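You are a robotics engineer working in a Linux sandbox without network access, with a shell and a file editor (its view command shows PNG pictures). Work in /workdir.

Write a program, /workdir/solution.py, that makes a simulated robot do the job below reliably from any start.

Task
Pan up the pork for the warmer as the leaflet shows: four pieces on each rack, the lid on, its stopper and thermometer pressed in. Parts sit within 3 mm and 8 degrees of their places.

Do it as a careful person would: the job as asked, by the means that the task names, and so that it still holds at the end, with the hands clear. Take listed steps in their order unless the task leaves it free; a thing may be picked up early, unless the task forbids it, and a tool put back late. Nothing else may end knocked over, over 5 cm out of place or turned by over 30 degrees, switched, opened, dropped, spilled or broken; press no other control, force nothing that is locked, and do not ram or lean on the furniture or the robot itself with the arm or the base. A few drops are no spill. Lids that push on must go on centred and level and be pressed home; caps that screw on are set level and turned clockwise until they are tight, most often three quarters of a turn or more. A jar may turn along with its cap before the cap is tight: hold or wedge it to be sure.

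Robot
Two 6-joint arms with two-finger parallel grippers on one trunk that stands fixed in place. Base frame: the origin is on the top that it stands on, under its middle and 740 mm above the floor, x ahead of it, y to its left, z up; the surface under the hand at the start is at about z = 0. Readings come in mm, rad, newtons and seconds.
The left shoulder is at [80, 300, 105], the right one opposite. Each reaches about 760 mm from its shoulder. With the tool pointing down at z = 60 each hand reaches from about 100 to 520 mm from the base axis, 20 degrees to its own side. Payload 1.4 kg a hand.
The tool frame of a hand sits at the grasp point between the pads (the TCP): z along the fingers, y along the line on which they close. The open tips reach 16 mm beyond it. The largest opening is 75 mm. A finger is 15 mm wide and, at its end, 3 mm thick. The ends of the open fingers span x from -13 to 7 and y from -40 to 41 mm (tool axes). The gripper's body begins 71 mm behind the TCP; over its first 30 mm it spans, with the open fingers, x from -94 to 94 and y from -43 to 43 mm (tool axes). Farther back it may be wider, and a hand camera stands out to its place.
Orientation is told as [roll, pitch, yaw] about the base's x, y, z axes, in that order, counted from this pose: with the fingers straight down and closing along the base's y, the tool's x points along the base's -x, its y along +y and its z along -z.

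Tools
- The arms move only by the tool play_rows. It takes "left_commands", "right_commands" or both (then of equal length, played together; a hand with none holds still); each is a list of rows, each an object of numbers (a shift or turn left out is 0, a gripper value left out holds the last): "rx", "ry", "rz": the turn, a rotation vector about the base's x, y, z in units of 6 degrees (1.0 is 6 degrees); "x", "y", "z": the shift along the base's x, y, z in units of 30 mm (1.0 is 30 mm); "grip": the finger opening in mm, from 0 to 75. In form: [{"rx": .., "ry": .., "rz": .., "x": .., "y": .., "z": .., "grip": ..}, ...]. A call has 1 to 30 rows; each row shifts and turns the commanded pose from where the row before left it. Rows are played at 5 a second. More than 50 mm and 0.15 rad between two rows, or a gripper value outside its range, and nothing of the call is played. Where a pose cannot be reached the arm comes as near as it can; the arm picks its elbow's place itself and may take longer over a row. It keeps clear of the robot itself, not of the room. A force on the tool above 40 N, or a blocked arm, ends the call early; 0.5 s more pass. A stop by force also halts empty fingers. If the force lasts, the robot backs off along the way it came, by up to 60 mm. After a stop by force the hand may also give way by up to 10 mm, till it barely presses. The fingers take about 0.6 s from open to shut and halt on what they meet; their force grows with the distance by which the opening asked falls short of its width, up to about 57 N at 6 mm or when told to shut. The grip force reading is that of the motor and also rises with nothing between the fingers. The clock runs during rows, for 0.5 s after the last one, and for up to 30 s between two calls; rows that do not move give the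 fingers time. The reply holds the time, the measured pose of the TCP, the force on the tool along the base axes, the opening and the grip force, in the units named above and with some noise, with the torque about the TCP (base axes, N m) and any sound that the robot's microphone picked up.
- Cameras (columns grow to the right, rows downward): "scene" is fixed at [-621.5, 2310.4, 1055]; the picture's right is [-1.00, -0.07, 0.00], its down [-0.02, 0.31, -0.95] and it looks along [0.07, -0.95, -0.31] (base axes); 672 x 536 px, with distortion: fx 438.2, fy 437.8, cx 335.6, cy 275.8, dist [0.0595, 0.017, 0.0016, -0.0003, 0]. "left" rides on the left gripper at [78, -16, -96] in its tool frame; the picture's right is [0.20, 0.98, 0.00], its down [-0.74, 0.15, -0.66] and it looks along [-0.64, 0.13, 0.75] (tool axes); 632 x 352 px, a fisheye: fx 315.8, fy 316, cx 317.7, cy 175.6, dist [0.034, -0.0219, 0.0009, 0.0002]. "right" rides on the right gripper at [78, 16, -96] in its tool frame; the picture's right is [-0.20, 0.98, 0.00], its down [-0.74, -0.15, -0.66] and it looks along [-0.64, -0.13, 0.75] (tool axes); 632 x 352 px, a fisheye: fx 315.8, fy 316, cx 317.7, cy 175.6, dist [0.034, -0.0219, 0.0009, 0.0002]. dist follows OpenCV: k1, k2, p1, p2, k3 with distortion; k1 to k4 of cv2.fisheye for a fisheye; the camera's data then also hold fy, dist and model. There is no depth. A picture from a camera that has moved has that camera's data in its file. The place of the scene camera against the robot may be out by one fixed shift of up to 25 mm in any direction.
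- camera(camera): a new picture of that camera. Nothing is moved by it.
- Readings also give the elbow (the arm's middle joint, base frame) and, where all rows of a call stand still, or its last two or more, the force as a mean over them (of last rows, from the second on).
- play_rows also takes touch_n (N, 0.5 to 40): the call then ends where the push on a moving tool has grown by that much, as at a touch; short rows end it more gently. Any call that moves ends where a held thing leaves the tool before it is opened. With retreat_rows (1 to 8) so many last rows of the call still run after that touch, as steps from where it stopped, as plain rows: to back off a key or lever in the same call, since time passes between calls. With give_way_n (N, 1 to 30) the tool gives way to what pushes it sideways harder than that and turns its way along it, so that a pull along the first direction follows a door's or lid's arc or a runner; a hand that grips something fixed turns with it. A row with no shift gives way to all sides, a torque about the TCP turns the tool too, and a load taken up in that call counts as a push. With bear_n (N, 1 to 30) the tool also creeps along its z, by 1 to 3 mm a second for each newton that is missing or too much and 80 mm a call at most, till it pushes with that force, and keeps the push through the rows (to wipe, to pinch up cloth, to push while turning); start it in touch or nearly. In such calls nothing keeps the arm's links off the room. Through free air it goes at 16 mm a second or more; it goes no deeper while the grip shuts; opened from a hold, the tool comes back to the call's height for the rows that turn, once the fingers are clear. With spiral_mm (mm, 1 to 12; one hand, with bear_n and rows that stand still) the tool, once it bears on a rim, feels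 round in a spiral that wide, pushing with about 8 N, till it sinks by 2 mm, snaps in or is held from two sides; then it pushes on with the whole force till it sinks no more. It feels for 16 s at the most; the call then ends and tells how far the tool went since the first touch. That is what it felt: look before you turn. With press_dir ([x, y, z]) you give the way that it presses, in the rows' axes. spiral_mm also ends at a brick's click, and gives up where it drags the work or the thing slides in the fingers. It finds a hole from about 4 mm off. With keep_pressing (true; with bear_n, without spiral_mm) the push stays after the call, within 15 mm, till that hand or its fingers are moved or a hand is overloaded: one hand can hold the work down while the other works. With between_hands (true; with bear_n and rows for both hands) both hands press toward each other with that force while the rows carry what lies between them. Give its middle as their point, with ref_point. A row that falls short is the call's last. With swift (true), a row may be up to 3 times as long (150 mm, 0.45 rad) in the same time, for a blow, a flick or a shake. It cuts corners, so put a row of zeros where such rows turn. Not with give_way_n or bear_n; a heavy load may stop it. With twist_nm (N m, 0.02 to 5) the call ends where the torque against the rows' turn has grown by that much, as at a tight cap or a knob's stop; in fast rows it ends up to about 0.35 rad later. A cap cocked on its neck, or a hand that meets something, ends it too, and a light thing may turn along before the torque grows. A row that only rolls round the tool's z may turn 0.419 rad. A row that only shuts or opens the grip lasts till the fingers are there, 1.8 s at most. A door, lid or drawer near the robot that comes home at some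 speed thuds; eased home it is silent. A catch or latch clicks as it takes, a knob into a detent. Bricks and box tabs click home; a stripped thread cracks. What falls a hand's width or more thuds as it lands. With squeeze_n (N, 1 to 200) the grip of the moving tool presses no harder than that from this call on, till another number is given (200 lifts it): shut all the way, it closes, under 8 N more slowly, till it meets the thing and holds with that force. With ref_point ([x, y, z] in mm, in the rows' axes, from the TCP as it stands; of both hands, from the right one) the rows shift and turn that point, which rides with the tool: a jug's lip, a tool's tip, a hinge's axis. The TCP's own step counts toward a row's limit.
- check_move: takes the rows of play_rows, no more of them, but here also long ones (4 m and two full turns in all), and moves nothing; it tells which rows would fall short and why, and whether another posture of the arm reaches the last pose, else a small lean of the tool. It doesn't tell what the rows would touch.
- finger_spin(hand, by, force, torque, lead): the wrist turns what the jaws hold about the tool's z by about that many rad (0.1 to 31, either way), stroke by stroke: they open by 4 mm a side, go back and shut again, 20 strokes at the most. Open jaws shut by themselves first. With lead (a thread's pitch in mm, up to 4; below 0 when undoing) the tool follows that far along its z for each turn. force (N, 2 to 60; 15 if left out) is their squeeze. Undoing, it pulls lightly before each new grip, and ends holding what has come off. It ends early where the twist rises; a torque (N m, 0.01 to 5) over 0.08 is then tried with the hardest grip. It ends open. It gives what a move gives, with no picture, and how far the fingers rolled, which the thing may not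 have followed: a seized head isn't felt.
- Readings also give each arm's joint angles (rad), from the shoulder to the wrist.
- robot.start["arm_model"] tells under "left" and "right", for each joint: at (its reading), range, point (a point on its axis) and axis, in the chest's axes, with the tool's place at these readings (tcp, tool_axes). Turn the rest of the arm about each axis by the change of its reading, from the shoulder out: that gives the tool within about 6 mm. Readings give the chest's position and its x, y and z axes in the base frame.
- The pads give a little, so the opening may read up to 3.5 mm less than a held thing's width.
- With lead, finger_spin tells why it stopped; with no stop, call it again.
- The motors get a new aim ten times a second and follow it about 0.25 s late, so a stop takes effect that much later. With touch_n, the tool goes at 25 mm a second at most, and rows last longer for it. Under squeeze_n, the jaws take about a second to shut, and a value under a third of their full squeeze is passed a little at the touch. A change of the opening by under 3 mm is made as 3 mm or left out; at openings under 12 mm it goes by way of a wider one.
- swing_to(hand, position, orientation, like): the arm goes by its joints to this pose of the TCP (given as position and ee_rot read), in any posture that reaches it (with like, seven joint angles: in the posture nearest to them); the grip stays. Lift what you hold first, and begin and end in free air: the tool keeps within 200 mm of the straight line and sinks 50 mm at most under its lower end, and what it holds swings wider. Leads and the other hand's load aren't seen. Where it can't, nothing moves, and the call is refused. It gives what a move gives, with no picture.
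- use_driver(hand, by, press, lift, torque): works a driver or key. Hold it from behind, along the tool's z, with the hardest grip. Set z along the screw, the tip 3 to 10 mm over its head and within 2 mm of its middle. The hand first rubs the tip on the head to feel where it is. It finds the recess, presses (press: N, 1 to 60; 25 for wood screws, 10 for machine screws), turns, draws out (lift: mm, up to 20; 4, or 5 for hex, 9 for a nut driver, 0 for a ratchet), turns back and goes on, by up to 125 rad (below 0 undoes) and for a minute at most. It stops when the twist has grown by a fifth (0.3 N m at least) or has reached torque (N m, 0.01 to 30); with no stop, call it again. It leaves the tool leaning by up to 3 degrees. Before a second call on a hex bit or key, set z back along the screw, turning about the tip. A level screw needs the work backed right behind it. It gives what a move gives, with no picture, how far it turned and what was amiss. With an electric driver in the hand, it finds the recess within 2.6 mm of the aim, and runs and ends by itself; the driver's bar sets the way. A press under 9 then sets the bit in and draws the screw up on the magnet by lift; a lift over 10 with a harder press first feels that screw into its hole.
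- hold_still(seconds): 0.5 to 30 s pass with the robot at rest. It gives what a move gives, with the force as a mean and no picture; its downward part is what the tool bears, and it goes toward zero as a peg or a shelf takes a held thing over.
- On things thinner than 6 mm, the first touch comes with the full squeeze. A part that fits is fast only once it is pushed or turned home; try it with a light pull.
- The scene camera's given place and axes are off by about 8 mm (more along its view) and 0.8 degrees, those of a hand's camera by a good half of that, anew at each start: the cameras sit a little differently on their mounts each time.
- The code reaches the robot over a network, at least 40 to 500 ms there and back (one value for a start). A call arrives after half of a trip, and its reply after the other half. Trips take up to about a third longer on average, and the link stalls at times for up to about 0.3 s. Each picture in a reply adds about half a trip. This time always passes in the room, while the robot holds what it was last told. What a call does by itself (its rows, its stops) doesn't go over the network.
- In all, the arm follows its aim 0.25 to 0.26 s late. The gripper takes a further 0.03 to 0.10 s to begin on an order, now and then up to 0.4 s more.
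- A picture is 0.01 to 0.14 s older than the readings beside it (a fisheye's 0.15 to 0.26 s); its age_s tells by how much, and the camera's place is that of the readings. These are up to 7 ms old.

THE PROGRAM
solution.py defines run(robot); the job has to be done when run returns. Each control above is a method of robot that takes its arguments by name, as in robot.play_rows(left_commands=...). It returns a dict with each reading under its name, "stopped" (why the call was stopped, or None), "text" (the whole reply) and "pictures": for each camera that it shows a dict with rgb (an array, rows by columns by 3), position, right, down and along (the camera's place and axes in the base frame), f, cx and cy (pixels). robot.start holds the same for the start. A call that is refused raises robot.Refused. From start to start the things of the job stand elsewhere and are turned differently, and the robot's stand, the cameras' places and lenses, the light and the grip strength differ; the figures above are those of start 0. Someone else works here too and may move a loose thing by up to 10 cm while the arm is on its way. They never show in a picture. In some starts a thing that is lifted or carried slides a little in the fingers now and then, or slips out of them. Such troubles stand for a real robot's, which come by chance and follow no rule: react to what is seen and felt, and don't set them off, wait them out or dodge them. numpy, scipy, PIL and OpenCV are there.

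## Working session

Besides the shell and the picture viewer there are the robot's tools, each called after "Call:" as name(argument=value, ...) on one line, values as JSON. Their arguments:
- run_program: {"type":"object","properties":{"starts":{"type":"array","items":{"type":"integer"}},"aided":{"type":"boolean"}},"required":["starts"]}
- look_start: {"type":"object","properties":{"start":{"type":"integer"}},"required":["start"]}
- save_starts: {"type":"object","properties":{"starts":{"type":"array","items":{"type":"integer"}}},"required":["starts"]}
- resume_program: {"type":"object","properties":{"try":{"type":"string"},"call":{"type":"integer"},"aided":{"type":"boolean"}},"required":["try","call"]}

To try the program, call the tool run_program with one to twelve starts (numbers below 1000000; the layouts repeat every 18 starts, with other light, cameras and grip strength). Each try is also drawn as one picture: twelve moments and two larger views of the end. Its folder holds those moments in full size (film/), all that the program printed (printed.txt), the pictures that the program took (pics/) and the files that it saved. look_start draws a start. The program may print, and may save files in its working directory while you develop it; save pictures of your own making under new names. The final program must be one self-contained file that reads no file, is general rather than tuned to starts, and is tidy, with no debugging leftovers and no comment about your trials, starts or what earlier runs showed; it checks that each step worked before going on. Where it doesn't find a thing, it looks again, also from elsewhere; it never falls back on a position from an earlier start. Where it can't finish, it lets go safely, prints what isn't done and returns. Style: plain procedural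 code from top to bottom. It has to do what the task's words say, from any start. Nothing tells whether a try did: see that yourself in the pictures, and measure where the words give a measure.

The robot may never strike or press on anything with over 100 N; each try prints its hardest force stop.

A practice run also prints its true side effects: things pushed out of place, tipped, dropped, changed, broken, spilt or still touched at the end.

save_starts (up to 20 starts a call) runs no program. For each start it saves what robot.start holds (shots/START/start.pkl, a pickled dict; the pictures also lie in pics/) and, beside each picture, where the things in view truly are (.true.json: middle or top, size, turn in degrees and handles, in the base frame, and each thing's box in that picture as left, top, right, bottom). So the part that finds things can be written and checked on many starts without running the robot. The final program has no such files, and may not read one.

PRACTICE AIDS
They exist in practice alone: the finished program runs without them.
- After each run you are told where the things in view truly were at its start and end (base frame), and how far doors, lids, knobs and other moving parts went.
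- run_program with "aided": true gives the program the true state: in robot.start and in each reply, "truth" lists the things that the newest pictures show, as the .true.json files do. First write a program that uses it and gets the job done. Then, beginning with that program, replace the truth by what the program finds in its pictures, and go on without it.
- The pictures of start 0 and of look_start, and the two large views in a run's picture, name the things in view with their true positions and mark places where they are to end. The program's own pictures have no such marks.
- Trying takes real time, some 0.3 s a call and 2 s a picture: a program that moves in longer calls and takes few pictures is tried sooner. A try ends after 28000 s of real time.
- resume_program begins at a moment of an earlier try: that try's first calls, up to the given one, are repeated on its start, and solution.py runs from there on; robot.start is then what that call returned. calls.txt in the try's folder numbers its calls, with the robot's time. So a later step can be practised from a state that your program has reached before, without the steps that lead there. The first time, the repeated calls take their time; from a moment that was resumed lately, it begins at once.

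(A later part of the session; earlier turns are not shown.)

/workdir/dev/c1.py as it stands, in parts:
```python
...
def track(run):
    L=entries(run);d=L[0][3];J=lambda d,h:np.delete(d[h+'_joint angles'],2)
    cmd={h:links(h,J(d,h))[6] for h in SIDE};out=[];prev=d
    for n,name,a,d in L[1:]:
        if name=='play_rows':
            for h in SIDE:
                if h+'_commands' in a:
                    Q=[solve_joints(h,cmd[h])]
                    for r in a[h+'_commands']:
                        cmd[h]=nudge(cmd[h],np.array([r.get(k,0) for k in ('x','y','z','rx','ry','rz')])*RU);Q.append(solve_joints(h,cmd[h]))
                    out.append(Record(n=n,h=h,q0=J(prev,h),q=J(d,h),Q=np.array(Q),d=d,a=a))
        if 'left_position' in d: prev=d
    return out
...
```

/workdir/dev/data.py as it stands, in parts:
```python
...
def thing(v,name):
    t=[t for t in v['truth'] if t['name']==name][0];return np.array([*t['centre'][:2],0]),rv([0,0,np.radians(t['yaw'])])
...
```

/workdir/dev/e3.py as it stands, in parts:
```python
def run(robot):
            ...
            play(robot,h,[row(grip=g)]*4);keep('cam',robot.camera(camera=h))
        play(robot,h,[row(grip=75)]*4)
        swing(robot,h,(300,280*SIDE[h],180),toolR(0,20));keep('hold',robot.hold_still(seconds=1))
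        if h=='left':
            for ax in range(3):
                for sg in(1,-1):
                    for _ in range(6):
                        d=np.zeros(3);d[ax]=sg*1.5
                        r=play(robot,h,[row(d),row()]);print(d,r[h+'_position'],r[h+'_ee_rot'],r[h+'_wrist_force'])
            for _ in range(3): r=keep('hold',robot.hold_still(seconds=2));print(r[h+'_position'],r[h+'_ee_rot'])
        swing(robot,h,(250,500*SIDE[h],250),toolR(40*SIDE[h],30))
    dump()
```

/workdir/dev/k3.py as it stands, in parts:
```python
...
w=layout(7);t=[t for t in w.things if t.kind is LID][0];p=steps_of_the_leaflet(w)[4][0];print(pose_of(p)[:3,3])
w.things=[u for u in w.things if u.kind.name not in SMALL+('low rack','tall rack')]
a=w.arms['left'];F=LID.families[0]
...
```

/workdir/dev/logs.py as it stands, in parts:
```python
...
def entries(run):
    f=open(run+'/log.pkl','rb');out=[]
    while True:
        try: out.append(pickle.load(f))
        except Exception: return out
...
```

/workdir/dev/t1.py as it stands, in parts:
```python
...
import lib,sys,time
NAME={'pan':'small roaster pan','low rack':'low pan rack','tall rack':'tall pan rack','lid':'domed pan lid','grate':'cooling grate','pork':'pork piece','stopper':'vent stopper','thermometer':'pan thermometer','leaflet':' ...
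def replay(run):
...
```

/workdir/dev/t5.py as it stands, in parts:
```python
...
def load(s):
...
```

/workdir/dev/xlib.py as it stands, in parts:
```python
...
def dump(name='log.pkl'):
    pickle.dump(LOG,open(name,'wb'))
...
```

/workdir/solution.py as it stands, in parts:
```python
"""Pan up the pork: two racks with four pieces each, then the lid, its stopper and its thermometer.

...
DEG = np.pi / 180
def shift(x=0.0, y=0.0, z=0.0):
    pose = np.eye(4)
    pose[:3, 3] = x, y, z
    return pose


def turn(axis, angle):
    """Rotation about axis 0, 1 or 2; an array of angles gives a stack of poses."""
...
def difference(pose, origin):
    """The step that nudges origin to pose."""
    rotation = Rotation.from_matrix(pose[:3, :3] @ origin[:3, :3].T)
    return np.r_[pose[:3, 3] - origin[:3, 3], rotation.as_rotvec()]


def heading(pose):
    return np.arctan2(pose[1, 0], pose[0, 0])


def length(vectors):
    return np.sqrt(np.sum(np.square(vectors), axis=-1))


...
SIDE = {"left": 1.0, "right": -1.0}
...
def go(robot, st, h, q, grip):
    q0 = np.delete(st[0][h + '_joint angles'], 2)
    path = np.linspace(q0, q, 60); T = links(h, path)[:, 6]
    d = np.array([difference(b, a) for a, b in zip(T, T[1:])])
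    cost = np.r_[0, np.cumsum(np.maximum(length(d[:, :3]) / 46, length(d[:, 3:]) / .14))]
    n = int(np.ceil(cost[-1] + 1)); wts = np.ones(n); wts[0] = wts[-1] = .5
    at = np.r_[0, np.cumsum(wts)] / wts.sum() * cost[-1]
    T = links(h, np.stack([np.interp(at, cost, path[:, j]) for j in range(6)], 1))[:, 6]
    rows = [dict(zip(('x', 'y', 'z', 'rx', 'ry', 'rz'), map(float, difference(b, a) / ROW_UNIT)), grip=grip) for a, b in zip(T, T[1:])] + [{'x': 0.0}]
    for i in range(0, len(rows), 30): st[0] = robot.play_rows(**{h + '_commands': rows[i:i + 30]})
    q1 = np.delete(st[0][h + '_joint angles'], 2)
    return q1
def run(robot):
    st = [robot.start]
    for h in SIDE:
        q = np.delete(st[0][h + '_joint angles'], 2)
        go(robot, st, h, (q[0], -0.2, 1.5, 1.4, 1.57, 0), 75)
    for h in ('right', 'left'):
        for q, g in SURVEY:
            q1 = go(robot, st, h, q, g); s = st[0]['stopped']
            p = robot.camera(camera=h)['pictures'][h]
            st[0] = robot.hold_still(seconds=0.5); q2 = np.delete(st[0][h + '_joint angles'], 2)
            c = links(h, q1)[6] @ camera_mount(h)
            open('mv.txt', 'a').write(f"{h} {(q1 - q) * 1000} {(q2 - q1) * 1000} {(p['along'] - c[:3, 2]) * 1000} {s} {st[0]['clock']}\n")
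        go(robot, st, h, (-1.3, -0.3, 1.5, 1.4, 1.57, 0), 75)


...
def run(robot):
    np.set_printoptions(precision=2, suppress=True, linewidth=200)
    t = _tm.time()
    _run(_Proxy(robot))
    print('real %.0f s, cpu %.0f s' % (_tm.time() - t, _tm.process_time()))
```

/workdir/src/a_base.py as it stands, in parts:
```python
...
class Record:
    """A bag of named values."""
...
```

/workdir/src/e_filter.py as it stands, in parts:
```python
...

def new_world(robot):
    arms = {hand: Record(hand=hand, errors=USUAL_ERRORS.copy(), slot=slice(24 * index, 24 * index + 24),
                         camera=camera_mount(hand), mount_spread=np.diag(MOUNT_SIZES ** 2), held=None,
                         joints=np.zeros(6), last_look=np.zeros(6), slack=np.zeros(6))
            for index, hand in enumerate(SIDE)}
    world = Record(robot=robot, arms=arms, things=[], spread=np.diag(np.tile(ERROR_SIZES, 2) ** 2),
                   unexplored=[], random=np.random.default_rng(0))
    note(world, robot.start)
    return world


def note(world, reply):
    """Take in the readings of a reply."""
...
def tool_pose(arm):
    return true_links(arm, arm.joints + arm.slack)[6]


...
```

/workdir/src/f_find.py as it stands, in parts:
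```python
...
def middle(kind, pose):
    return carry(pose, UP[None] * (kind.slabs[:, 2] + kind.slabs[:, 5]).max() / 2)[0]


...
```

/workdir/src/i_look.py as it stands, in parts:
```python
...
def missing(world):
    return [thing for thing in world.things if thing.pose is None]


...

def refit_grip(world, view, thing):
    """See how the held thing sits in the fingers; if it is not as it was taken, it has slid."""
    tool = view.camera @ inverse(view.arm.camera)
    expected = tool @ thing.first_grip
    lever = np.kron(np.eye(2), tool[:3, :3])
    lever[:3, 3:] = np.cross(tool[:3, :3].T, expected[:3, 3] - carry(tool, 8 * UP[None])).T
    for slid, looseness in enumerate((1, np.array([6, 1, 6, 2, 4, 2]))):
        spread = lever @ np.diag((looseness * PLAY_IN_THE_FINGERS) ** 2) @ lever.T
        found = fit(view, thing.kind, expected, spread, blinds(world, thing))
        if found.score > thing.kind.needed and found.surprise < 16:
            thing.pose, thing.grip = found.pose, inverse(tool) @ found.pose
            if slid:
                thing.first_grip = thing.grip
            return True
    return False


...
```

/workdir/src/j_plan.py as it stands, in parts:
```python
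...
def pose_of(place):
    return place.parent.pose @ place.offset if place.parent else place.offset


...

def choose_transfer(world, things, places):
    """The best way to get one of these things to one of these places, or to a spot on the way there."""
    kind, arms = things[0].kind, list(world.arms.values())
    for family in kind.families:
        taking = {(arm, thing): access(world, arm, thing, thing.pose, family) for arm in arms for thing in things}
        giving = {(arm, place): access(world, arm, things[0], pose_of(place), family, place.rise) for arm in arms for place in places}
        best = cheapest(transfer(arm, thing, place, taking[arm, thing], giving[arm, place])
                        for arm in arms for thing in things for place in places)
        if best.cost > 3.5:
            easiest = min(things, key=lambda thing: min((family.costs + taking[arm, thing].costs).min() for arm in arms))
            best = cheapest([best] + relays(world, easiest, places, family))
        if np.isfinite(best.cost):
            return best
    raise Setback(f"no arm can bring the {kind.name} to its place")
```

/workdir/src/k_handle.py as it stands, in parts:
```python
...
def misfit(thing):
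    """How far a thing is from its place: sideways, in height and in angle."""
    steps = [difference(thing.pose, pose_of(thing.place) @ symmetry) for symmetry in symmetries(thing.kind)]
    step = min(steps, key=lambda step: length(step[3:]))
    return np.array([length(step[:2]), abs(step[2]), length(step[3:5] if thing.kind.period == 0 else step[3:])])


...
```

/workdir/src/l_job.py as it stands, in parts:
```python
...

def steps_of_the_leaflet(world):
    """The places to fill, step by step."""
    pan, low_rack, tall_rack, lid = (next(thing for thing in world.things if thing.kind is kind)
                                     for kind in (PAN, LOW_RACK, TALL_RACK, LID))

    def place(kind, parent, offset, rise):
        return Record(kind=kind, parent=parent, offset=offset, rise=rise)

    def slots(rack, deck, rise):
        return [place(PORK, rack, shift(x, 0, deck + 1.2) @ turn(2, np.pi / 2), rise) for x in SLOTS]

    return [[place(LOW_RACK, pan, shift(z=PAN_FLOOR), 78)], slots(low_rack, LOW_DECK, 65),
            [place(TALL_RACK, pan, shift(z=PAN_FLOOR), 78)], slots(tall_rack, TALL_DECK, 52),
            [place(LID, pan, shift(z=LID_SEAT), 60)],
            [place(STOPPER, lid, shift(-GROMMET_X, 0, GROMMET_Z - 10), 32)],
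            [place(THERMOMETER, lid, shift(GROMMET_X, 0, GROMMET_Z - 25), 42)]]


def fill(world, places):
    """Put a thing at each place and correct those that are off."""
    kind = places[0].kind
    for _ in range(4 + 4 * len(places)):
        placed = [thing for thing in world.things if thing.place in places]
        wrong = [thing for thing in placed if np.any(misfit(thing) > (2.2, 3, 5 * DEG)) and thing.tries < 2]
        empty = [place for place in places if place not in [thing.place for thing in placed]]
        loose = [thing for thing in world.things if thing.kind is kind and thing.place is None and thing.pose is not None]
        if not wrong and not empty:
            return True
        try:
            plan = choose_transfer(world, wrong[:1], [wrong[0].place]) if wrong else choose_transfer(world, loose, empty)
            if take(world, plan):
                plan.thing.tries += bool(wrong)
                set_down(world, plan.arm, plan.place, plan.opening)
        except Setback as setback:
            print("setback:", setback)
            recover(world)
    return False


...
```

```bash
cd /workdir; cat > dev/shim.py <<'E'


# ---- development shim
import pickle as _pk, time as _tm, io as _io, os as _os, traceback as _tb
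_RESUME = None
_KINDS = {k.name: k for k in WANTED}
_NAME = {'pan': 'small roaster pan', 'low rack': 'low pan rack', 'tall rack': 'tall pan rack', 'lid': 'domed pan lid', 'grate': 'cooling grate', 'pork': 'pork piece', 'stopper': 'vent stopper', 'thermometer': 'pan thermometer', 'leaflet': 'leaflet'}
class _P(_pk.Pickler):
    def persistent_id(s, o):
        if o is Record: return 'Record'
        if isinstance(o, _Proxy): return 'robot'
        if isinstance(o, Record) and hasattr(o, 'slabs'): return o.name
def _dumps(w):
    b = _io.BytesIO(); _P(b).dump(w); return b.getvalue()
def _loads(b, robot=None):
    u = _pk.Unpickler(_io.BytesIO(b)); u.persistent_load = lambda k: Record if k == 'Record' else robot if k == 'robot' else _KINDS[k]; return u.load()
_D = Record(world=None, robot=None, out=None, clock=0)
def _say(*a):
    if _D.out: print(f'[{_D.robot.n} {_D.clock:.0f}s]', *a, file=_D.out, flush=True)
class _Proxy:
    def __init__(s, robot):
        s._r = robot; s.start = robot.start; s.Refused = robot.Refused; s.n = 0; s.truth = []; s.all = []
        s.f = open('log.pkl', 'wb'); s._put('start', {}, robot.start)
    def _put(s, name, args, r):
        d = {k: v for k, v in r.items() if k != 'pictures'}
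        d['pictures'] = {h: {k: v for k, v in p.items() if k != 'rgb'} for h, p in r.get('pictures', {}).items()}
        if name == 'camera' and _D.world is not None and hasattr(_D.world, 'table'): d['world'] = _dumps(_D.world)
        if name == 'camera': s.truth = r.get('truth', []); s.all = s.truth + s.all
        _D.clock = r.get('clock', _D.clock); s.last = d
        _pk.dump((s.n, name, args, d), s.f); s.f.flush()
    def __getattr__(s, name):
        def call(**k):
            s.n += 1
            try: r = getattr(s._r, name)(**k)
            except s.Refused as e:
                _say('REFUSED', name, e); raise
            s._put(name, k, r)
            if r.get('stopped') or 'bear_n' in k or 'sound' in r.get('text', ''): _say('  TEXT', r.get('stopped'), '|', [l for l in r['text'].split('\n') if not l.startswith(('left_', 'right_', 'chest', 'clock'))], [r[h + '_wrist_force'] for h in SIDE if h + '_commands' in k])
            return r
        return call
def _true(w, t, pool=None):
    c = middle(t.kind, w.gauge @ t.pose)
    us = [u for u in (pool or _D.robot.truth) if u['name'] == _NAME.get(t.kind.name)]
    return min(us, key=lambda u: length(c - u['centre'])) if us else None
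def _err(w, t, pool=None):
    u = _true(w, t, pool)
    if u is None: return 'no truth'
    p = w.gauge @ t.pose; e = middle(t.kind, p) - u['centre']; dy = ((heading(p) / DEG - u['yaw'] + 90) % 180 - 90) * (t.kind.period > 0)
    return f"err {(turn(2, -heading(p))[:3, :3] @ e).round(1)} yaw {dy:.1f} tilt {np.arccos(min(p[2, 2], 1)) / DEG:.0f}/{u['tilt']}"
def _true_misfit(w, t):
    u, v = _true(w, t), _true(w, t.place.parent, _D.robot.all)
    if u is None or v is None: return ''
    y = heading(w.gauge @ t.place.parent.pose); y += ((v['yaw'] * DEG - y + np.pi / 2) % np.pi - np.pi / 2) * (abs((v['yaw'] * DEG - y + np.pi / 2) % np.pi - np.pi / 2) > .7 * DEG)
    rel = turn(2, -y)[:3, :3] @ (np.array(u['centre']) - v['centre'])
    return f"TRUE off {(rel[:2] - t.place.offset[:2, 3]).round(1)} z {u['foot_top_z']} yaw {(u['yaw'] - (y + heading(t.place.offset)) / DEG + 90) % 180 - 90:.0f} tilt {u['tilt']}"
def _wrap(name):
    def deco(f):
        g = globals()[name]; globals()[name] = lambda *a, **k: f(g, *a, **k)
    return deco
@_wrap('new_world')
def _(g, robot):
    _D.world = g(robot); _D.world.gauge = np.eye(4)
    if _RESUME:
        f = open(_RESUME[0] + '/log.pkl', 'rb')
        while True:
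            n, name, a, d = _pk.load(f)
            if n > _RESUME[1]: break
            if 'world' in d: b = d['world']
            if n == _RESUME[1]: break
        _D.world = _loads(b, robot)
        if 'left_position' in robot.start: note(_D.world, robot.start)
    return _D.world
@_wrap('steps_of_the_leaflet')
def _(g, w):
    new = g(w)
    if hasattr(w, 'steps'):
        for a, b in zip(sum(w.steps, []), sum(new, [])): vars(a).update(vars(b))
    else: w.steps = new
    return w.steps
@_wrap('survey')
def _(g, w):
    if _RESUME: return
    g(w); A, B = [], []
    for t in w.things:
        if t.pose is not None and t.kind in (PAN, GRATE, LOW_RACK, TALL_RACK, LID) and _true(w, t, _D.robot.all): A.append(t.pose[:2, 3]); B.append(_true(w, t, _D.robot.all)['centre'][:2])
    if len(A) > 2:
        A = np.array(A); B = np.array(B); a = A - A.mean(0); b = B - B.mean(0)
        w.gauge = shift(*B.mean(0)) @ turn(2, np.arctan2((a[:, 0] * b[:, 1] - a[:, 1] * b[:, 0]).sum(), (a * b).sum())) @ shift(*-A.mean(0))
    _say('SURVEY cpu %.0f' % _tm.process_time(), [t.kind.name for t in missing(w)])
    for t in w.things:
        if t.pose is not None: _say('   ', t.kind.name, t.pose[:3, 3].round(), round(heading(t.pose) / DEG), _err(w, t, _D.robot.all))
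@_wrap('choose_transfer')
def _(g, w, things, places):
    p = g(w, things, places); T = p.thing.pose @ p.grasp
    _say('PLAN', p.arm.hand, p.thing.kind.name, w.things.index(p.thing), p.thing.pose[:3, 3].round(), '->', pose_of(p.place)[:3, 3].round(), '' if p.place.parent else 'RELAY', 'cost %.1f lean %.0f tilt %.0f' % (p.cost, np.arccos(-T[2, 2]) / DEG, np.arcsin(T[2, 1]) / DEG), 'cpu %.0f' % _tm.process_time())
    return p
_fits = []
@_wrap('observe')
def _(g, w, v, t, *a):
    f = g(w, v, t, *a); _fits.append((t, f)); return f
@_wrap('refit_grip')
def _(g, w, v, t):
    before = t.grip; r = g(w, v, t); d = difference(t.grip, before); _say('  held', r, d[:3].round(1), (d[3:] / DEG).round(1), _err(w, t)); return r
@_wrap('follow')
def _(g, w, v, t):
    b = t.pose; r = g(w, v, t); _say('  FOLLOW', t.kind.name, w.things.index(t), r, (t.pose - b)[:3, 3].round(1), _err(w, t)); return r
@_wrap('look')
def _(g, w, arm, wanted=None):
    _fits.clear(); v = g(w, arm, wanted)
    _say('  look', ' '.join(f"{t.kind.name[:3]}{'' if f.good else '!'}:{f.share:.1f}/{f.score:.2f}/{f.surprise:.0f}" for t, f in _fits if f.share > .15), '|', wanted and (wanted.kind.name, wanted.seen, _err(w, wanted)))
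    return v
@_wrap('settle')
def _(g, w, arm, tool, *a):
    e0 = difference(tool_pose(arm), tool); n = _D.robot.n; g(w, arm, tool, *a); e = difference(tool_pose(arm), tool)
    _say('  settle', _D.robot.n - n, e0[:3].round(1), e[:3].round(1), '%.1f deg' % (length(e[3:]) / DEG), _D.robot.last.get(arm.hand + '_wrist_force'))
@_wrap('grip')
def _(g, w, arm, *a):
    g(w, arm, *a); _say('  grip', a, arm.opening, _D.robot.last[arm.hand + '_grip_force'])
@_wrap('set_down')
def _(g, w, arm, *a):
    t = arm.held; g(w, arm, *a)
    if t.place: _say('PLACED', t.kind.name, (misfit(t) / [1, 1, DEG]).round(1), _true_misfit(w, t))
@_wrap('recover')
def _(g, *a):
    _say('RECOVER', _tb.format_exc()[-700:]); return g(*a)
_run = run
def run(robot):
    np.set_printoptions(precision=2, suppress=True, linewidth=200)
    t = _tm.time(); _D.robot = _Proxy(robot); _D.out = open('dev.txt', 'w')
    try: _run(_D.robot)
    except SystemExit: pass
    except BaseException: _say(_tb.format_exc()); raise
    _say('END real %.0f s, cpu %.0f s' % (_tm.time() - t, _tm.process_time()))
E
cat > dev/mk.sh <<'E'
#!/bin/bash
# mk.sh [run call] : development build;  mk.sh final : clean build
cd /workdir
cat src/[a-y]_*.py > solution.py
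[ "$1" = final ] && exit
cat dev/shim.py >> solution.py
[ -n "$1" ] && sed -i "s|^_RESUME = None|_RESUME = ('/workdir/runs/$1', $2)|" solution.py
python3 -c "import solution" && python3 -m pyflakes solution.py 2>/dev/null | head
E
chmod +x dev/mk.sh; dev/mk.sh
```

```text
(no output)
```

Call:
run_program(starts=[4,9,15], aided=true)

```text
start 4: the program ran to its end; ended at 472 s after 271 calls; force stops 0; side effects: pork piece is still touched; picture: runs/007_start4/film.png
truly, at the start (base frame, mm): small roaster pan middle [318.0, 266.0, 30.0], turned -92.0 degrees; low pan rack middle [205.0, 690.0, 21.0], turned -110.0 degrees; tall pan rack middle [432.0, 593.0, 47.0], turned -82.0 degrees; pork piece middle [256.0, 10.0, 38.0], turned 9.0 degrees; pork piece middle [264.0, -65.0, 38.0], turned 2.0 degrees; pork piece middle [158.0, -42.0, 20.0], turned -90.0 degrees; pork piece middle [253.0, -211.0, 38.0], turned -179.0 degrees; pork piece middle [391.0, 25.0, 38.0], turned 3.0 degrees; pork piece middle [399.0, -51.0, 38.0], turned 10.0 degrees; pork piece middle [419.0, -156.0, 38.0], turned 151.0 degrees; pork piece middle [385.0, -306.0, 20.0], turned -8.0 degrees; domed pan lid middle [534.0, 250.0, 57.0], turned -93.0 degrees; vent stopper middle [612.0, 28.0, 15.0], turned -97.0 degrees; pan thermometer middle [660.0, -154.0, 19.0], turned -102.0 degrees; cooling grate middle [335.0, -96.0, 9.0], turned -84.0 degrees; leaflet middle [661.0, 640.0, 133.0], turned -90.0 degrees
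truly, at the end (base frame, mm): small roaster pan middle [318.0, 266.0, 30.0], turned -92.0 degrees; low pan rack middle [319.0, 265.0, 25.0], turned 88.0 degrees; tall pan rack middle [315.0, 266.0, 51.0], turned -93.0 degrees; pork piece middle [322.0, 304.0, 33.0], turned -2.0 degrees; pork piece middle [320.0, 159.0, 33.0], turned -1.0 degrees; pork piece middle [158.0, -42.0, 20.0], turned -90.0 degrees; pork piece middle [255.0, -212.0, 38.0], turned -178.0 degrees; pork piece middle [319.0, 225.0, 33.0], turned -2.0 degrees; pork piece middle [323.0, 371.0, 33.0], turned -3.0 degrees; pork piece middle [307.0, 227.0, 85.0], turned 179.0 degrees; pork piece middle [385.0, -306.0, 20.0], turned -8.0 degrees; domed pan lid middle [534.0, 250.0, 57.0], turned -93.0 degrees; vent stopper middle [612.0, 28.0, 15.0], turned -97.0 degrees; pan thermometer middle [660.0, -154.0, 19.0], turned -102.0 degrees; cooling grate middle [335.0, -96.0, 9.0], turned -84.0 degrees
setback: the fingers closed to 35 mm on the pork

start 9: the program ran to its end; ended at 447 s after 284 calls; force stops 0; side effects: none; picture: runs/007_start9/film.png
truly, at the start (base frame, mm): small roaster pan middle [199.0, 43.0, 30.0], turned 88.0 degrees; low pan rack middle [189.0, 378.0, 21.0], turned -91.0 degrees; tall pan rack middle [466.0, 420.0, 47.0], turned -84.0 degrees; pork piece middle [256.0, -197.0, 38.0], turned -10.0 degrees; pork piece middle [227.0, -321.0, 38.0], turned -10.0 degrees; pork piece middle [555.0, -407.0, 20.0], turned 35.0 degrees; pork piece middle [191.0, -505.0, 22.0], turned 171.0 degrees; pork piece middle [368.0, -72.0, 20.0], turned 66.0 degrees; pork piece middle [370.0, -302.0, 38.0], turned -9.0 degrees; pork piece middle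 [353.0, -376.0, 38.0], turned -13.0 degrees; pork piece middle [335.0, -450.0, 38.0], turned -10.0 degrees; domed pan lid middle [614.0, 27.0, 57.0], turned -178.0 degrees; vent stopper middle [418.0, 113.0, 15.0], turned 156.0 degrees; pan thermometer middle [555.0, -314.0, 19.0], turned 123.0 degrees; cooling grate middle [295.0, -324.0, 9.0], turned -103.0 degrees; leaflet middle [668.0, 446.0, 133.0], turned -90.0 degrees
truly, at the end (base frame, mm): small roaster pan middle [199.0, 43.0, 30.0], turned 88.0 degrees; low pan rack middle [199.0, 43.0, 25.0], turned -92.0 degrees; tall pan rack middle [466.0, 420.0, 47.0], turned -84.0 degrees; pork piece middle [202.0, 2.0, 33.0], turned -2.0 degrees; pork piece middle [555.0, -407.0, 20.0], turned 35.0 degrees; pork piece middle [191.0, -505.0, 22.0], turned 171.0 degrees; pork piece middle [194.0, 148.0, 33.0], turned -179.0 degrees; pork piece middle [370.0, -302.0, 38.0], turned -9.0 degrees; pork piece middle [203.0, 81.0, 33.0], turned -2.0 degrees; pork piece middle [335.0, -450.0, 38.0], turned -10.0 degrees; domed pan lid middle [614.0, 27.0, 57.0], turned -178.0 degrees; pan thermometer middle [555.0, -314.0, 19.0], turned 123.0 degrees; cooling grate middle [295.0, -324.0, 9.0], turned -103.0 degrees
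not done: tall rack

start 15: the program ran to its end; ended at 466 s after 330 calls; force stops 0; side effects: none; picture: runs/007_start15/film.png
truly, at the start (base frame, mm): small roaster pan middle [319.0, 239.0, 30.0], turned -90.0 degrees; low pan rack middle [115.0, 566.0, 21.0], turned 30.0 degrees; tall pan rack middle [432.0, 610.0, 47.0], turned -87.0 degrees; pork piece middle [176.0, -33.0, 38.0], turned -5.0 degrees; pork piece middle [580.0, -172.0, 20.0], turned 54.0 degrees; pork piece middle [229.0, -262.0, 32.0], turned 76.0 degrees; pork piece middle [138.0, 39.0, 31.0], turned -9.0 degrees; pork piece middle [361.0, 20.0, 38.0], turned -4.0 degrees; pork piece middle [359.0, -56.0, 38.0], turned 3.0 degrees; pork piece middle [357.0, -132.0, 38.0], turned -1.0 degrees; pork piece middle [381.0, -310.0, 20.0], turned 121.0 degrees; domed pan lid middle [563.0, 234.0, 57.0], turned -93.0 degrees; vent stopper middle [322.0, -193.0, 33.0], turned 84.0 degrees; pan thermometer middle [537.0, -70.0, 23.0], turned -90.0 degrees; cooling grate middle [290.0, -92.0, 9.0], turned -91.0 degrees; leaflet middle [664.0, 640.0, 133.0], turned -90.0 degrees
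truly, at the end (base frame, mm): small roaster pan middle [318.0, 239.0, 30.0], turned -90.0 degrees; low pan rack middle [318.0, 239.0, 25.0], turned -90.0 degrees; tall pan rack middle [316.0, 239.0, 51.0], turned -90.0 degrees; pork piece middle [323.0, 198.0, 33.0], turned -1.0 degrees; pork piece middle [573.0, -173.0, 20.0], turned 52.0 degrees; pork piece middle [229.0, -262.0, 32.0], turned 76.0 degrees; pork piece middle [138.0, 39.0, 31.0], turned -9.0 degrees; pork piece middle [319.0, 279.0, 33.0], turned 0.0 degrees; pork piece middle [321.0, 133.0, 33.0], turned -1.0 degrees; pork piece middle [319.0, 343.0, 33.0], turned -1.0 degrees; domed pan lid middle [563.0, 234.0, 57.0], turned -93.0 degrees; pan thermometer middle [537.0, -70.0, 23.0], turned -90.0 degrees; cooling grate middle [290.0, -92.0, 9.0], turned -91.0 degrees
setback: the right arm was stopped: stopped in row 5 (right hand): the held thing left the tool; the commanded pose is now the measured one
```

```bash
cd /workdir; ls; ls runs; wc -l src/*.py dev/*.py; cat dev/mk.sh
```

```text
dev
pics
runs
shots
solution.py
src
start0
v
002_start4
003_start4
004_start11
004_start4
005_start4
006_start0
006_start1
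006_start12
006_start14
006_start16
006_start17
006_start2
006_start3
006_start5
006_start6
006_start7
006_start9
007_start15
007_start4
007_start9
   177 src/a_base.py
   116 src/b_models.py
   155 src/c_fit.py
    64 src/d_search.py
   214 src/e_filter.py
   109 src/f_find.py
   115 src/g_space.py
    72 src/h_move.py
   151 src/i_look.py
   142 src/j_plan.py
    79 src/k_handle.py
    61 src/l_job.py
    31 dev/b1.py
    10 dev/b2.py
    35 dev/ba.py
    20 dev/c1.py
     9 dev/cam.py
    37 dev/data.py
    30 dev/e1.py
    25 dev/e2.py
    31 dev/e3.py
    31 dev/e4.py
    16 dev/f1.py
    13 dev/f2.py
     9 dev/f3.py
    25 dev/f4.py
    38 dev/g1.py
    44 dev/g2.py
    67 dev/g3.py
    57 dev/g4.py
     9 dev/g5.py
    65 dev/geo.py
     4 dev/h.py
    46 dev/k1.py
    10 dev/k2.py
     5 dev/k3.py
    17 dev/kin.py
    22 dev/layouts.py
    60 dev/lcal.py
    55 dev/lcal2.py
    11 dev/leaf.py
    50 dev/lfit.py
    34 dev/lfit2.py
    34 dev/lib.py
    29 dev/logs.py
    12 dev/m.py
    17 dev/mont.py
    12 dev/mount.py
    12 dev/o1.py
    22 dev/p1.py
    11 dev/p2.py
    33 dev/p3.py
    18 dev/p4.py
    19 dev/s1.py
    51 dev/s2.py
   133 dev/shim.py
    37 dev/sv.py
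    31 dev/sv2.py
    15 dev/t.py
    37 dev/t1.py
    18 dev/t2.py
    19 dev/t3.py
     9 dev/t4.py
    35 dev/t5.py
    10 dev/t6.py
    16 dev/t7.py
    17 dev/ws.py
   112 dev/xlib.py
  3130 total
#!/bin/bash
# mk.sh [run call] : development build;  mk.sh final : clean build
cd /workdir
cat src/[a-y]_*.py > solution.py
[ "$1" = final ] && exit
cat dev/shim.py >> solution.py
[ -n "$1" ] && sed -i "s|^_RESUME = None|_RESUME = ('/workdir/runs/$1', $2)|" solution.py
python3 -c "import solution" && python3 -m pyflakes solution.py 2>/dev/null | head
```

```bash
cd /workdir; cat src/a_base.py src/b_models.py
```

```text
"""Pan up the pork: two racks with four pieces each, then the lid, its stopper and its thermometer.

Lengths are in mm and poses are 4 x 4 matrices in the frame of the table.  The hand cameras fit
models of the parts; one Kalman filter holds the poses of the parts and the errors of both arms.
"""
from itertools import islice, product

import cv2
import numpy as np
from scipy.sparse.csgraph import dijkstra
from scipy.spatial.transform import Rotation


class Record:
    """A bag of named values."""

    def __init__(self, **values):
        vars(self).update(values)


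class Setback(Exception):
    """A step went wrong in a way that a fresh look and another try may mend."""


# ------------------------------------------------------------------ poses

UP = np.array([0.0, 0.0, 1.0])
DEG = np.pi / 180


def shift(x=0.0, y=0.0, z=0.0):
    pose = np.eye(4)
    pose[:3, 3] = x, y, z
    return pose


def turn(axis, angle):
    """Rotation about axis 0, 1 or 2; an array of angles gives a stack of poses."""
    angle = np.asarray(angle, float)
    pose = np.zeros(angle.shape + (4, 4))
    i, j = (axis + 1) % 3, (axis + 2) % 3
    pose[..., axis, axis] = pose[..., 3, 3] = 1
    pose[..., i, i] = pose[..., j, j] = np.cos(angle)
    pose[..., j, i] = np.sin(angle)
    pose[..., i, j] = -np.sin(angle)
    return pose


def inverse(pose):
    return np.linalg.inv(pose)


def carry(pose, points):
    return points @ np.swapaxes(pose[..., :3, :3], -1, -2) + pose[..., None, :3, 3]


def nudge(pose, step):
    """Shift a pose by step[:3] and turn it about its own origin by the rotation vector step[3:]."""
    moved = pose.copy()
    moved[:3, :3] = cv2.Rodrigues(np.array(step[3:], float))[0] @ pose[:3, :3]
    moved[:3, 3] += step[:3]
    return moved


def difference(pose, origin):
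    """The step that nudges origin to pose."""
    rotation = Rotation.from_matrix(pose[:3, :3] @ origin[:3, :3].T)
    return np.r_[pose[:3, 3] - origin[:3, 3], rotation.as_rotvec()]


def heading(pose):
    return np.arctan2(pose[1, 0], pose[0, 0])


def length(vectors):
    return np.sqrt(np.sum(np.square(vectors), axis=-1))


def unit(vectors):
    return vectors / (length(vectors)[..., None] + 1e-9)


# ------------------------------------------------------------------ arms

SIDE = {"left": 1.0, "right": -1.0}
JOINT_LOW = np.array([-2.583, -1.536, 0.40, -1.536, 0.25, -2.059])
JOINT_HIGH = np.array([3.019, 2.059, 3.054, 1.536, 2.89, 2.059])
UPPER_ARM, FOREARM, ELBOW_BEND = 264.0, np.hypot(60, 245), np.arctan2(60, 245)
TCP_FROM_WRIST = np.array([44.0, 0.0, 166.3])
FINGERS_DOWN = turn(1, np.pi)


def mount(hand):
    return shift(60, 300 * SIDE[hand], 105)


def links(hand, joints):
    """Frames of the six links and of the tool, for one set of joint angles or a stack of them."""
    side, q = SIDE[hand], np.moveaxis(np.asarray(joints, float), -1, 0)
    frames = [mount(hand) @ turn(2, -side * q[0])]
    for step in (shift(20) @ turn(1, q[1]), shift(z=UPPER_ARM) @ turn(1, q[2]),
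                 shift(-60, 0, 245) @ turn(1, q[3]), shift(z=74) @ turn(0, side * (np.pi / 2 - q[4])),
                 turn(2, -side * q[5]), shift(*TCP_FROM_WRIST)):
        frames.append(frames[-1] @ step)
    return np.stack(frames, -3)


def solve_joints(hand, tool):
    """Joint angles for tool poses; NaN where the wrist is out of reach."""
    side = SIDE[hand]
    wrist = tool[..., :3, 3] - tool[..., :3, :3] @ TCP_FROM_WRIST - mount(hand)[:3, 3]
    azimuth = np.arctan2(wrist[..., 1], wrist[..., 0])
    local = turn(2, -azimuth) @ tool
    pitch = np.arctan2(local[..., 0, 2], local[..., 2, 2]) % (2 * np.pi)
    swing = np.arcsin(np.clip(-local[..., 1, 2], -1, 1))
    rest = turn(0, -swing) @ turn(1, -pitch) @ local
    out = np.hypot(wrist[..., 0], wrist[..., 1]) - 20 - 74 * np.sin(pitch)
    rise = wrist[..., 2] - 74 * np.cos(pitch)
    cosine = (out ** 2 + rise ** 2 - UPPER_ARM ** 2 - FOREARM ** 2) / (2 * UPPER_ARM * FOREARM)
    bend = np.arccos(np.where(np.abs(cosine) < 1, cosine, np.nan))
    shoulder = np.arctan2(out, rise) - np.arctan2(FOREARM * np.sin(bend), UPPER_ARM + FOREARM * np.cos(bend))
    elbow = bend + ELBOW_BEND
    return np.stack([-side * azimuth, shoulder, elbow, pitch - shoulder - elbow, np.pi / 2 - side * swing,
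                     -side * np.arctan2(rest[..., 1, 0], rest[..., 0, 0])], -1)


def joint_room(joints):
    """Angle left to the nearest joint limit; negative where there is no solution."""
    return np.nan_to_num(np.minimum(joints - JOINT_LOW, JOINT_HIGH - joints).min(-1), nan=-1.0)


def joint_axes(hand, frames):
    side = SIDE[hand]
    return np.stack([frames[..., link, :3, axis] * sign for link, (axis, sign) in
                     enumerate([(2, -side), (1, 1), (1, 1), (1, 1), (0, -side), (2, -side)])], -2)


def weight_torques(hand, frames, load=0.0):
    """Torque in N m that the arm's own weight and a load in kg put on each joint."""
    origins = frames[..., :3, 3]
    along = frames[..., 6, :3, 2]
    masses = [(1, 1.47, (origins[..., 1, :] + origins[..., 2, :]) / 2),
              (2, 0.98, (origins[..., 2, :] + origins[..., 3, :]) / 2),
              (3, 0.46, (origins[..., 3, :] + origins[..., 4, :]) / 2),
              (4, 0.35, origins[..., 4, :] + 10 * along),
              (5, 0.60, origins[..., 4, :] + 80 * along), (5, load, origins[..., 6, :])]
    axes, torques = joint_axes(hand, frames), np.zeros(frames.shape[:-3] + (6,))
    for link, mass, centre in masses:
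        lever = centre[..., None, :] - origins[..., :link + 1, :]
        torques[..., :link + 1] += 9.81e-3 * mass * (lever[..., 0] * axes[..., :link + 1, 1]
                                                     - lever[..., 1] * axes[..., :link + 1, 0])
    return torques


# ------------------------------------------------------------------ cameras

FOCAL, CENTRE = np.array([315.8, 316.0]), np.array([317.7, 175.6])
DISTORTION = (0.034, -0.0219, 0.0009, 0.0002)
WIDTH, HEIGHT = 632, 352


def camera_mount(hand):
    side = SIDE[hand]
    axes = [[0.2028 * side, 0.9792, 0], [-0.7386, 0.1529 * side, -0.6566], [-0.643, 0.1332 * side, 0.7542]]
    pose = shift(78, -16.2 * side, -96.3)
    pose[:3, :3] = Rotation.from_matrix(np.transpose(axes)).as_matrix()
    return pose


def project(points):
    """Pixels of points given in the frame of a hand camera."""
    radius = np.hypot(points[..., 0], points[..., 1]) + 1e-9
    angle = np.minimum(np.arctan2(radius, points[..., 2]), 1.5)
    bent = angle * np.polyval(DISTORTION[::-1] + (1.0,), angle ** 2)
    return CENTRE + FOCAL * points[..., :2] * (bent / radius)[..., None]


# ------------------------------------------------------------------ models of the things

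GREY, MEAT, RED, BLUE = range(4)


def strip(corners, spacing, radius=0.0, bright=0, face=(0, 0), up=UP, channel=GREY):
    """Edge samples along a polyline.

    A row holds the point, the tangent, the brighter side, the direction that it shows to, the radius
    if it is a bright bar, and the picture channel.  Sides count outward from a counterclockwise loop.
    """
    corners = np.array(corners, float)
    steps = np.diff(corners, axis=0)
    ends = np.r_[0, np.cumsum(length(steps))]
    count = max(round(ends[-1] / spacing), 1)
    places = (np.arange(count) + 0.5) * ends[-1] / count
    index = np.searchsorted(ends, places) - 1
    tangents = unit(steps[index])
    outward = unit(np.cross(tangents, up))
    return np.column_stack([corners[index] + (places - ends[index])[:, None] * tangents, tangents, bright * outward,
                            face[0] * outward + face[1] * np.array(up), np.full(count, radius), np.full(count, channel)])


def loop(half_x, half_y, corner, z, x=0.0, y=0.0):
    """A closed counterclockwise rectangle with round corners."""
    arcs = []
    for quarter, signs in enumerate([(1, 1), (-1, 1), (-1, -1), (1, -1)]):
        angles = (quarter + np.linspace(0, 1, 7)) * np.pi / 2
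        centre = np.multiply(signs, (half_x - corner, half_y - corner)) + (x, y)
        arcs.append(np.c_[centre + corner * np.c_[np.cos(angles), np.sin(angles)], np.full(7, z)])
    return np.vstack(arcs + [arcs[0][:1]])


def ring(radius, z, x=0.0, y=0.0):
    return loop(radius, radius, radius, z, x, y)


def slab(half_x, half_y, corner, low, high, x=0.0, y=0.0, wall=1e3):
    """An upright solid over a rounded rectangle; hollow if a wall thickness is given."""
    return np.array([x, y, (low + high) / 2, half_x - corner, half_y - corner, (high - low) / 2, corner, wall])


def distance_to(solids, points, beyond):
    """Signed distance from points to the nearest of the (pose, slabs) solids, exact up to beyond."""
    flat = points.reshape(-1, 3)
    nearest = np.full(len(flat), beyond + 1.0)
    for pose, slabs in solids:
        local = (flat - pose[:3, 3]) @ pose[:3, :3]
        size = slabs[:, 3:6] + slabs[:, 6:7] * [1, 1, 0] + beyond
        close = np.all((local > (slabs[:, :3] - size).min(0)) & (local < (slabs[:, :3] + size).max(0)), 1)
        if close.any():
            x, y, z = np.moveaxis(np.abs(local[close, None] - slabs[:, :3]) - slabs[:, 3:6], -1, 0)
            side = np.hypot(np.maximum(x, 0), np.maximum(y, 0)) + np.minimum(np.maximum(x, y), 0) - slabs[:, 6]
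            side = np.maximum(side, -side - slabs[:, 7])
            gap = np.hypot(np.maximum(side, 0), np.maximum(z, 0)) + np.minimum(np.maximum(side, z), 0)
            nearest[close] = np.minimum(nearest[close], gap.min(1))
    return nearest.reshape(points.shape[:-1])


def model(name, slabs, edges=(), bodies=(), **options):
    """A kind of thing; its origin lies on the surface that it stands on.

    slabs fill its volume, edges are its visible lines, and bodies are convex parts known by their outline.
    """
    traits = dict(channel=GREY, roughness=0.3, spacing=3.0, needed=0.45, period=np.pi, opaque=True, mass=0.02)
    return Record(name=name, slabs=np.array(slabs), edges=np.vstack([np.zeros((0, 14)), *edges]), bodies=list(bodies),
                  **{**traits, **options})


def rack_model(name, deck, half_width):
    """Wires along x at the height deck, raised cross bars, a tab in the middle and four legs."""
    bars = (-133.6, -73.5, 73.5, 133.6)
    edges = [strip([(-128, y, deck), (128, y, deck)], 20, 1.2) for y in np.linspace(-60, 60, 11)]
    edges += [strip([(x, -56, deck + 6.9), (x, 56, deck + 6.9)], 4, 1.5) for x in bars]
    edges += [strip([(0, -22, deck + 32.3), (0, 22, deck + 32.3)], 4, 2)]
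    slabs = [slab(136, 62, 0, deck - 2, deck + 1.5), slab(2, 25, 0, deck, deck + 33)]
    slabs += [slab(1.5, 62, 0, deck, deck + 8.5, x) for x in bars]
    slabs += [slab(2, 2, 0, 0, deck, x, y) for x in (-116, 116) for y in (2 - half_width, half_width - 2)]
    return model(name, slabs, edges, opaque=False, mass=0.15)


def lathe(*profile):
    """Corners of a round convex body from (radius, z) pairs."""
    return np.vstack([ring(radius, z) for radius, z in profile])


LOW_DECK, TALL_DECK, GRATE_TOP = 7.9, 60.4, 18.0
GROMMET_X, GROMMET_Z = 73.3, 79.0
PAN = model("pan", [slab(158, 92, 39, 55, 60, wall=9), slab(153, 87, 34, 30, 55, wall=5),
                    slab(150, 84, 31, 0, 30, wall=5), slab(145, 80, 30, 0, 2)],
            [strip(loop(148.8, 82.9, 31, 60), 7, bright=1), strip(loop(157.6, 91.8, 39.6, 59.2), 7)], needed=0.4)
LOW_RACK = rack_model("low rack", LOW_DECK, 62.5)
TALL_RACK = rack_model("tall rack", TALL_DECK, 76)
LID = model("lid", [slab(157, 91, 39, 0, 9), slab(149, 83, 30, 9, 45), slab(143, 77, 26, 45, 78),
                    slab(42, 6, 6, 78, 113)],
            [strip(loop(156.3, 90.2, 38.3, 5.7), 8, face=(1, 0.1)), strip(loop(139.5, 73.6, 23, 70.7), 9, face=(1, 0.8)),
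             strip([(-24, 0, 107.3), (24, 0, 107.3)], 3, 5), strip(ring(11.4, GROMMET_Z, -GROMMET_X), 3, bright=-1),
             strip(ring(4.2, GROMMET_Z, -GROMMET_X), 3, bright=1), strip(ring(9.3, GROMMET_Z, GROMMET_X), 3, bright=-1)],
            needed=0.4, mass=0.4)
GRATE = model("grate", [slab(152, 140, 4, 0, 13.5), slab(152, 128, 0, 13.5, GRATE_TOP)],
              [strip([(-146, y, 17), (146, y, 17)], 20, 1.5) for y in np.linspace(-126.4, 126.4, 15)]
              + [strip(loop(151, 137.4, 4, 11.4), 8)], needed=0.35, opaque=False)
PORK = model("pork", [slab(50, 21.5, 20, 0, 28), slab(44, 16, 15, 28, 40)],
             bodies=[np.vstack([loop(x, y, y, z) for x, y, z in
                                ((46, 17, 2.5), (50.3, 19.5, 10), (50.4, 20.5, 20), (44, 17.5, 32), (33, 10.5, 38.6))])],
             channel=MEAT, roughness=1.3, spacing=4.0, needed=0.35, mass=0.1)
STOPPER = model("stopper", [slab(5, 5, 5, 0, 10), slab(13, 13, 13, 10, 14), slab(8.5, 8.5, 8.5, 14, 29)],
                bodies=[lathe((5, 0), (5.5, 10)), lathe((13, 10), (13, 13.5)), lathe((7.5, 13.5), (8.5, 28.5))],
                channel=RED, spacing=1.5, period=0.0)
THERMOMETER = model("thermometer", [slab(2, 2, 2, 0, 25), slab(21, 21, 21, 25, 38.5)],
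                    [strip(ring(19.5, 38.3), 2, bright=-1)], needed=0.55, period=0.0)
HOLDER = model("holder", [slab(60, 22, 0, 0, 30), slab(81, 11, 0, 0, 5)],
               bodies=[np.vstack([loop(58.5, 20.5, 0, z) for z in (0, 30)])], channel=BLUE, roughness=1.0, needed=0.35)
LEAFLET = model("leaflet", [slab(212, 96 - z / 4, 0, z, z + 45, y=z / 4) for z in range(0, 265, 45)],
                [strip([(-210, -94, 3), (210, -94, 3), (210, 42, 265), (-210, 42, 265), (-210, -94, 3)], 12,
                       bright=-1, up=(0, -0.89, 0.46))], roughness=2.0, needed=0.35, period=2 * np.pi)
```

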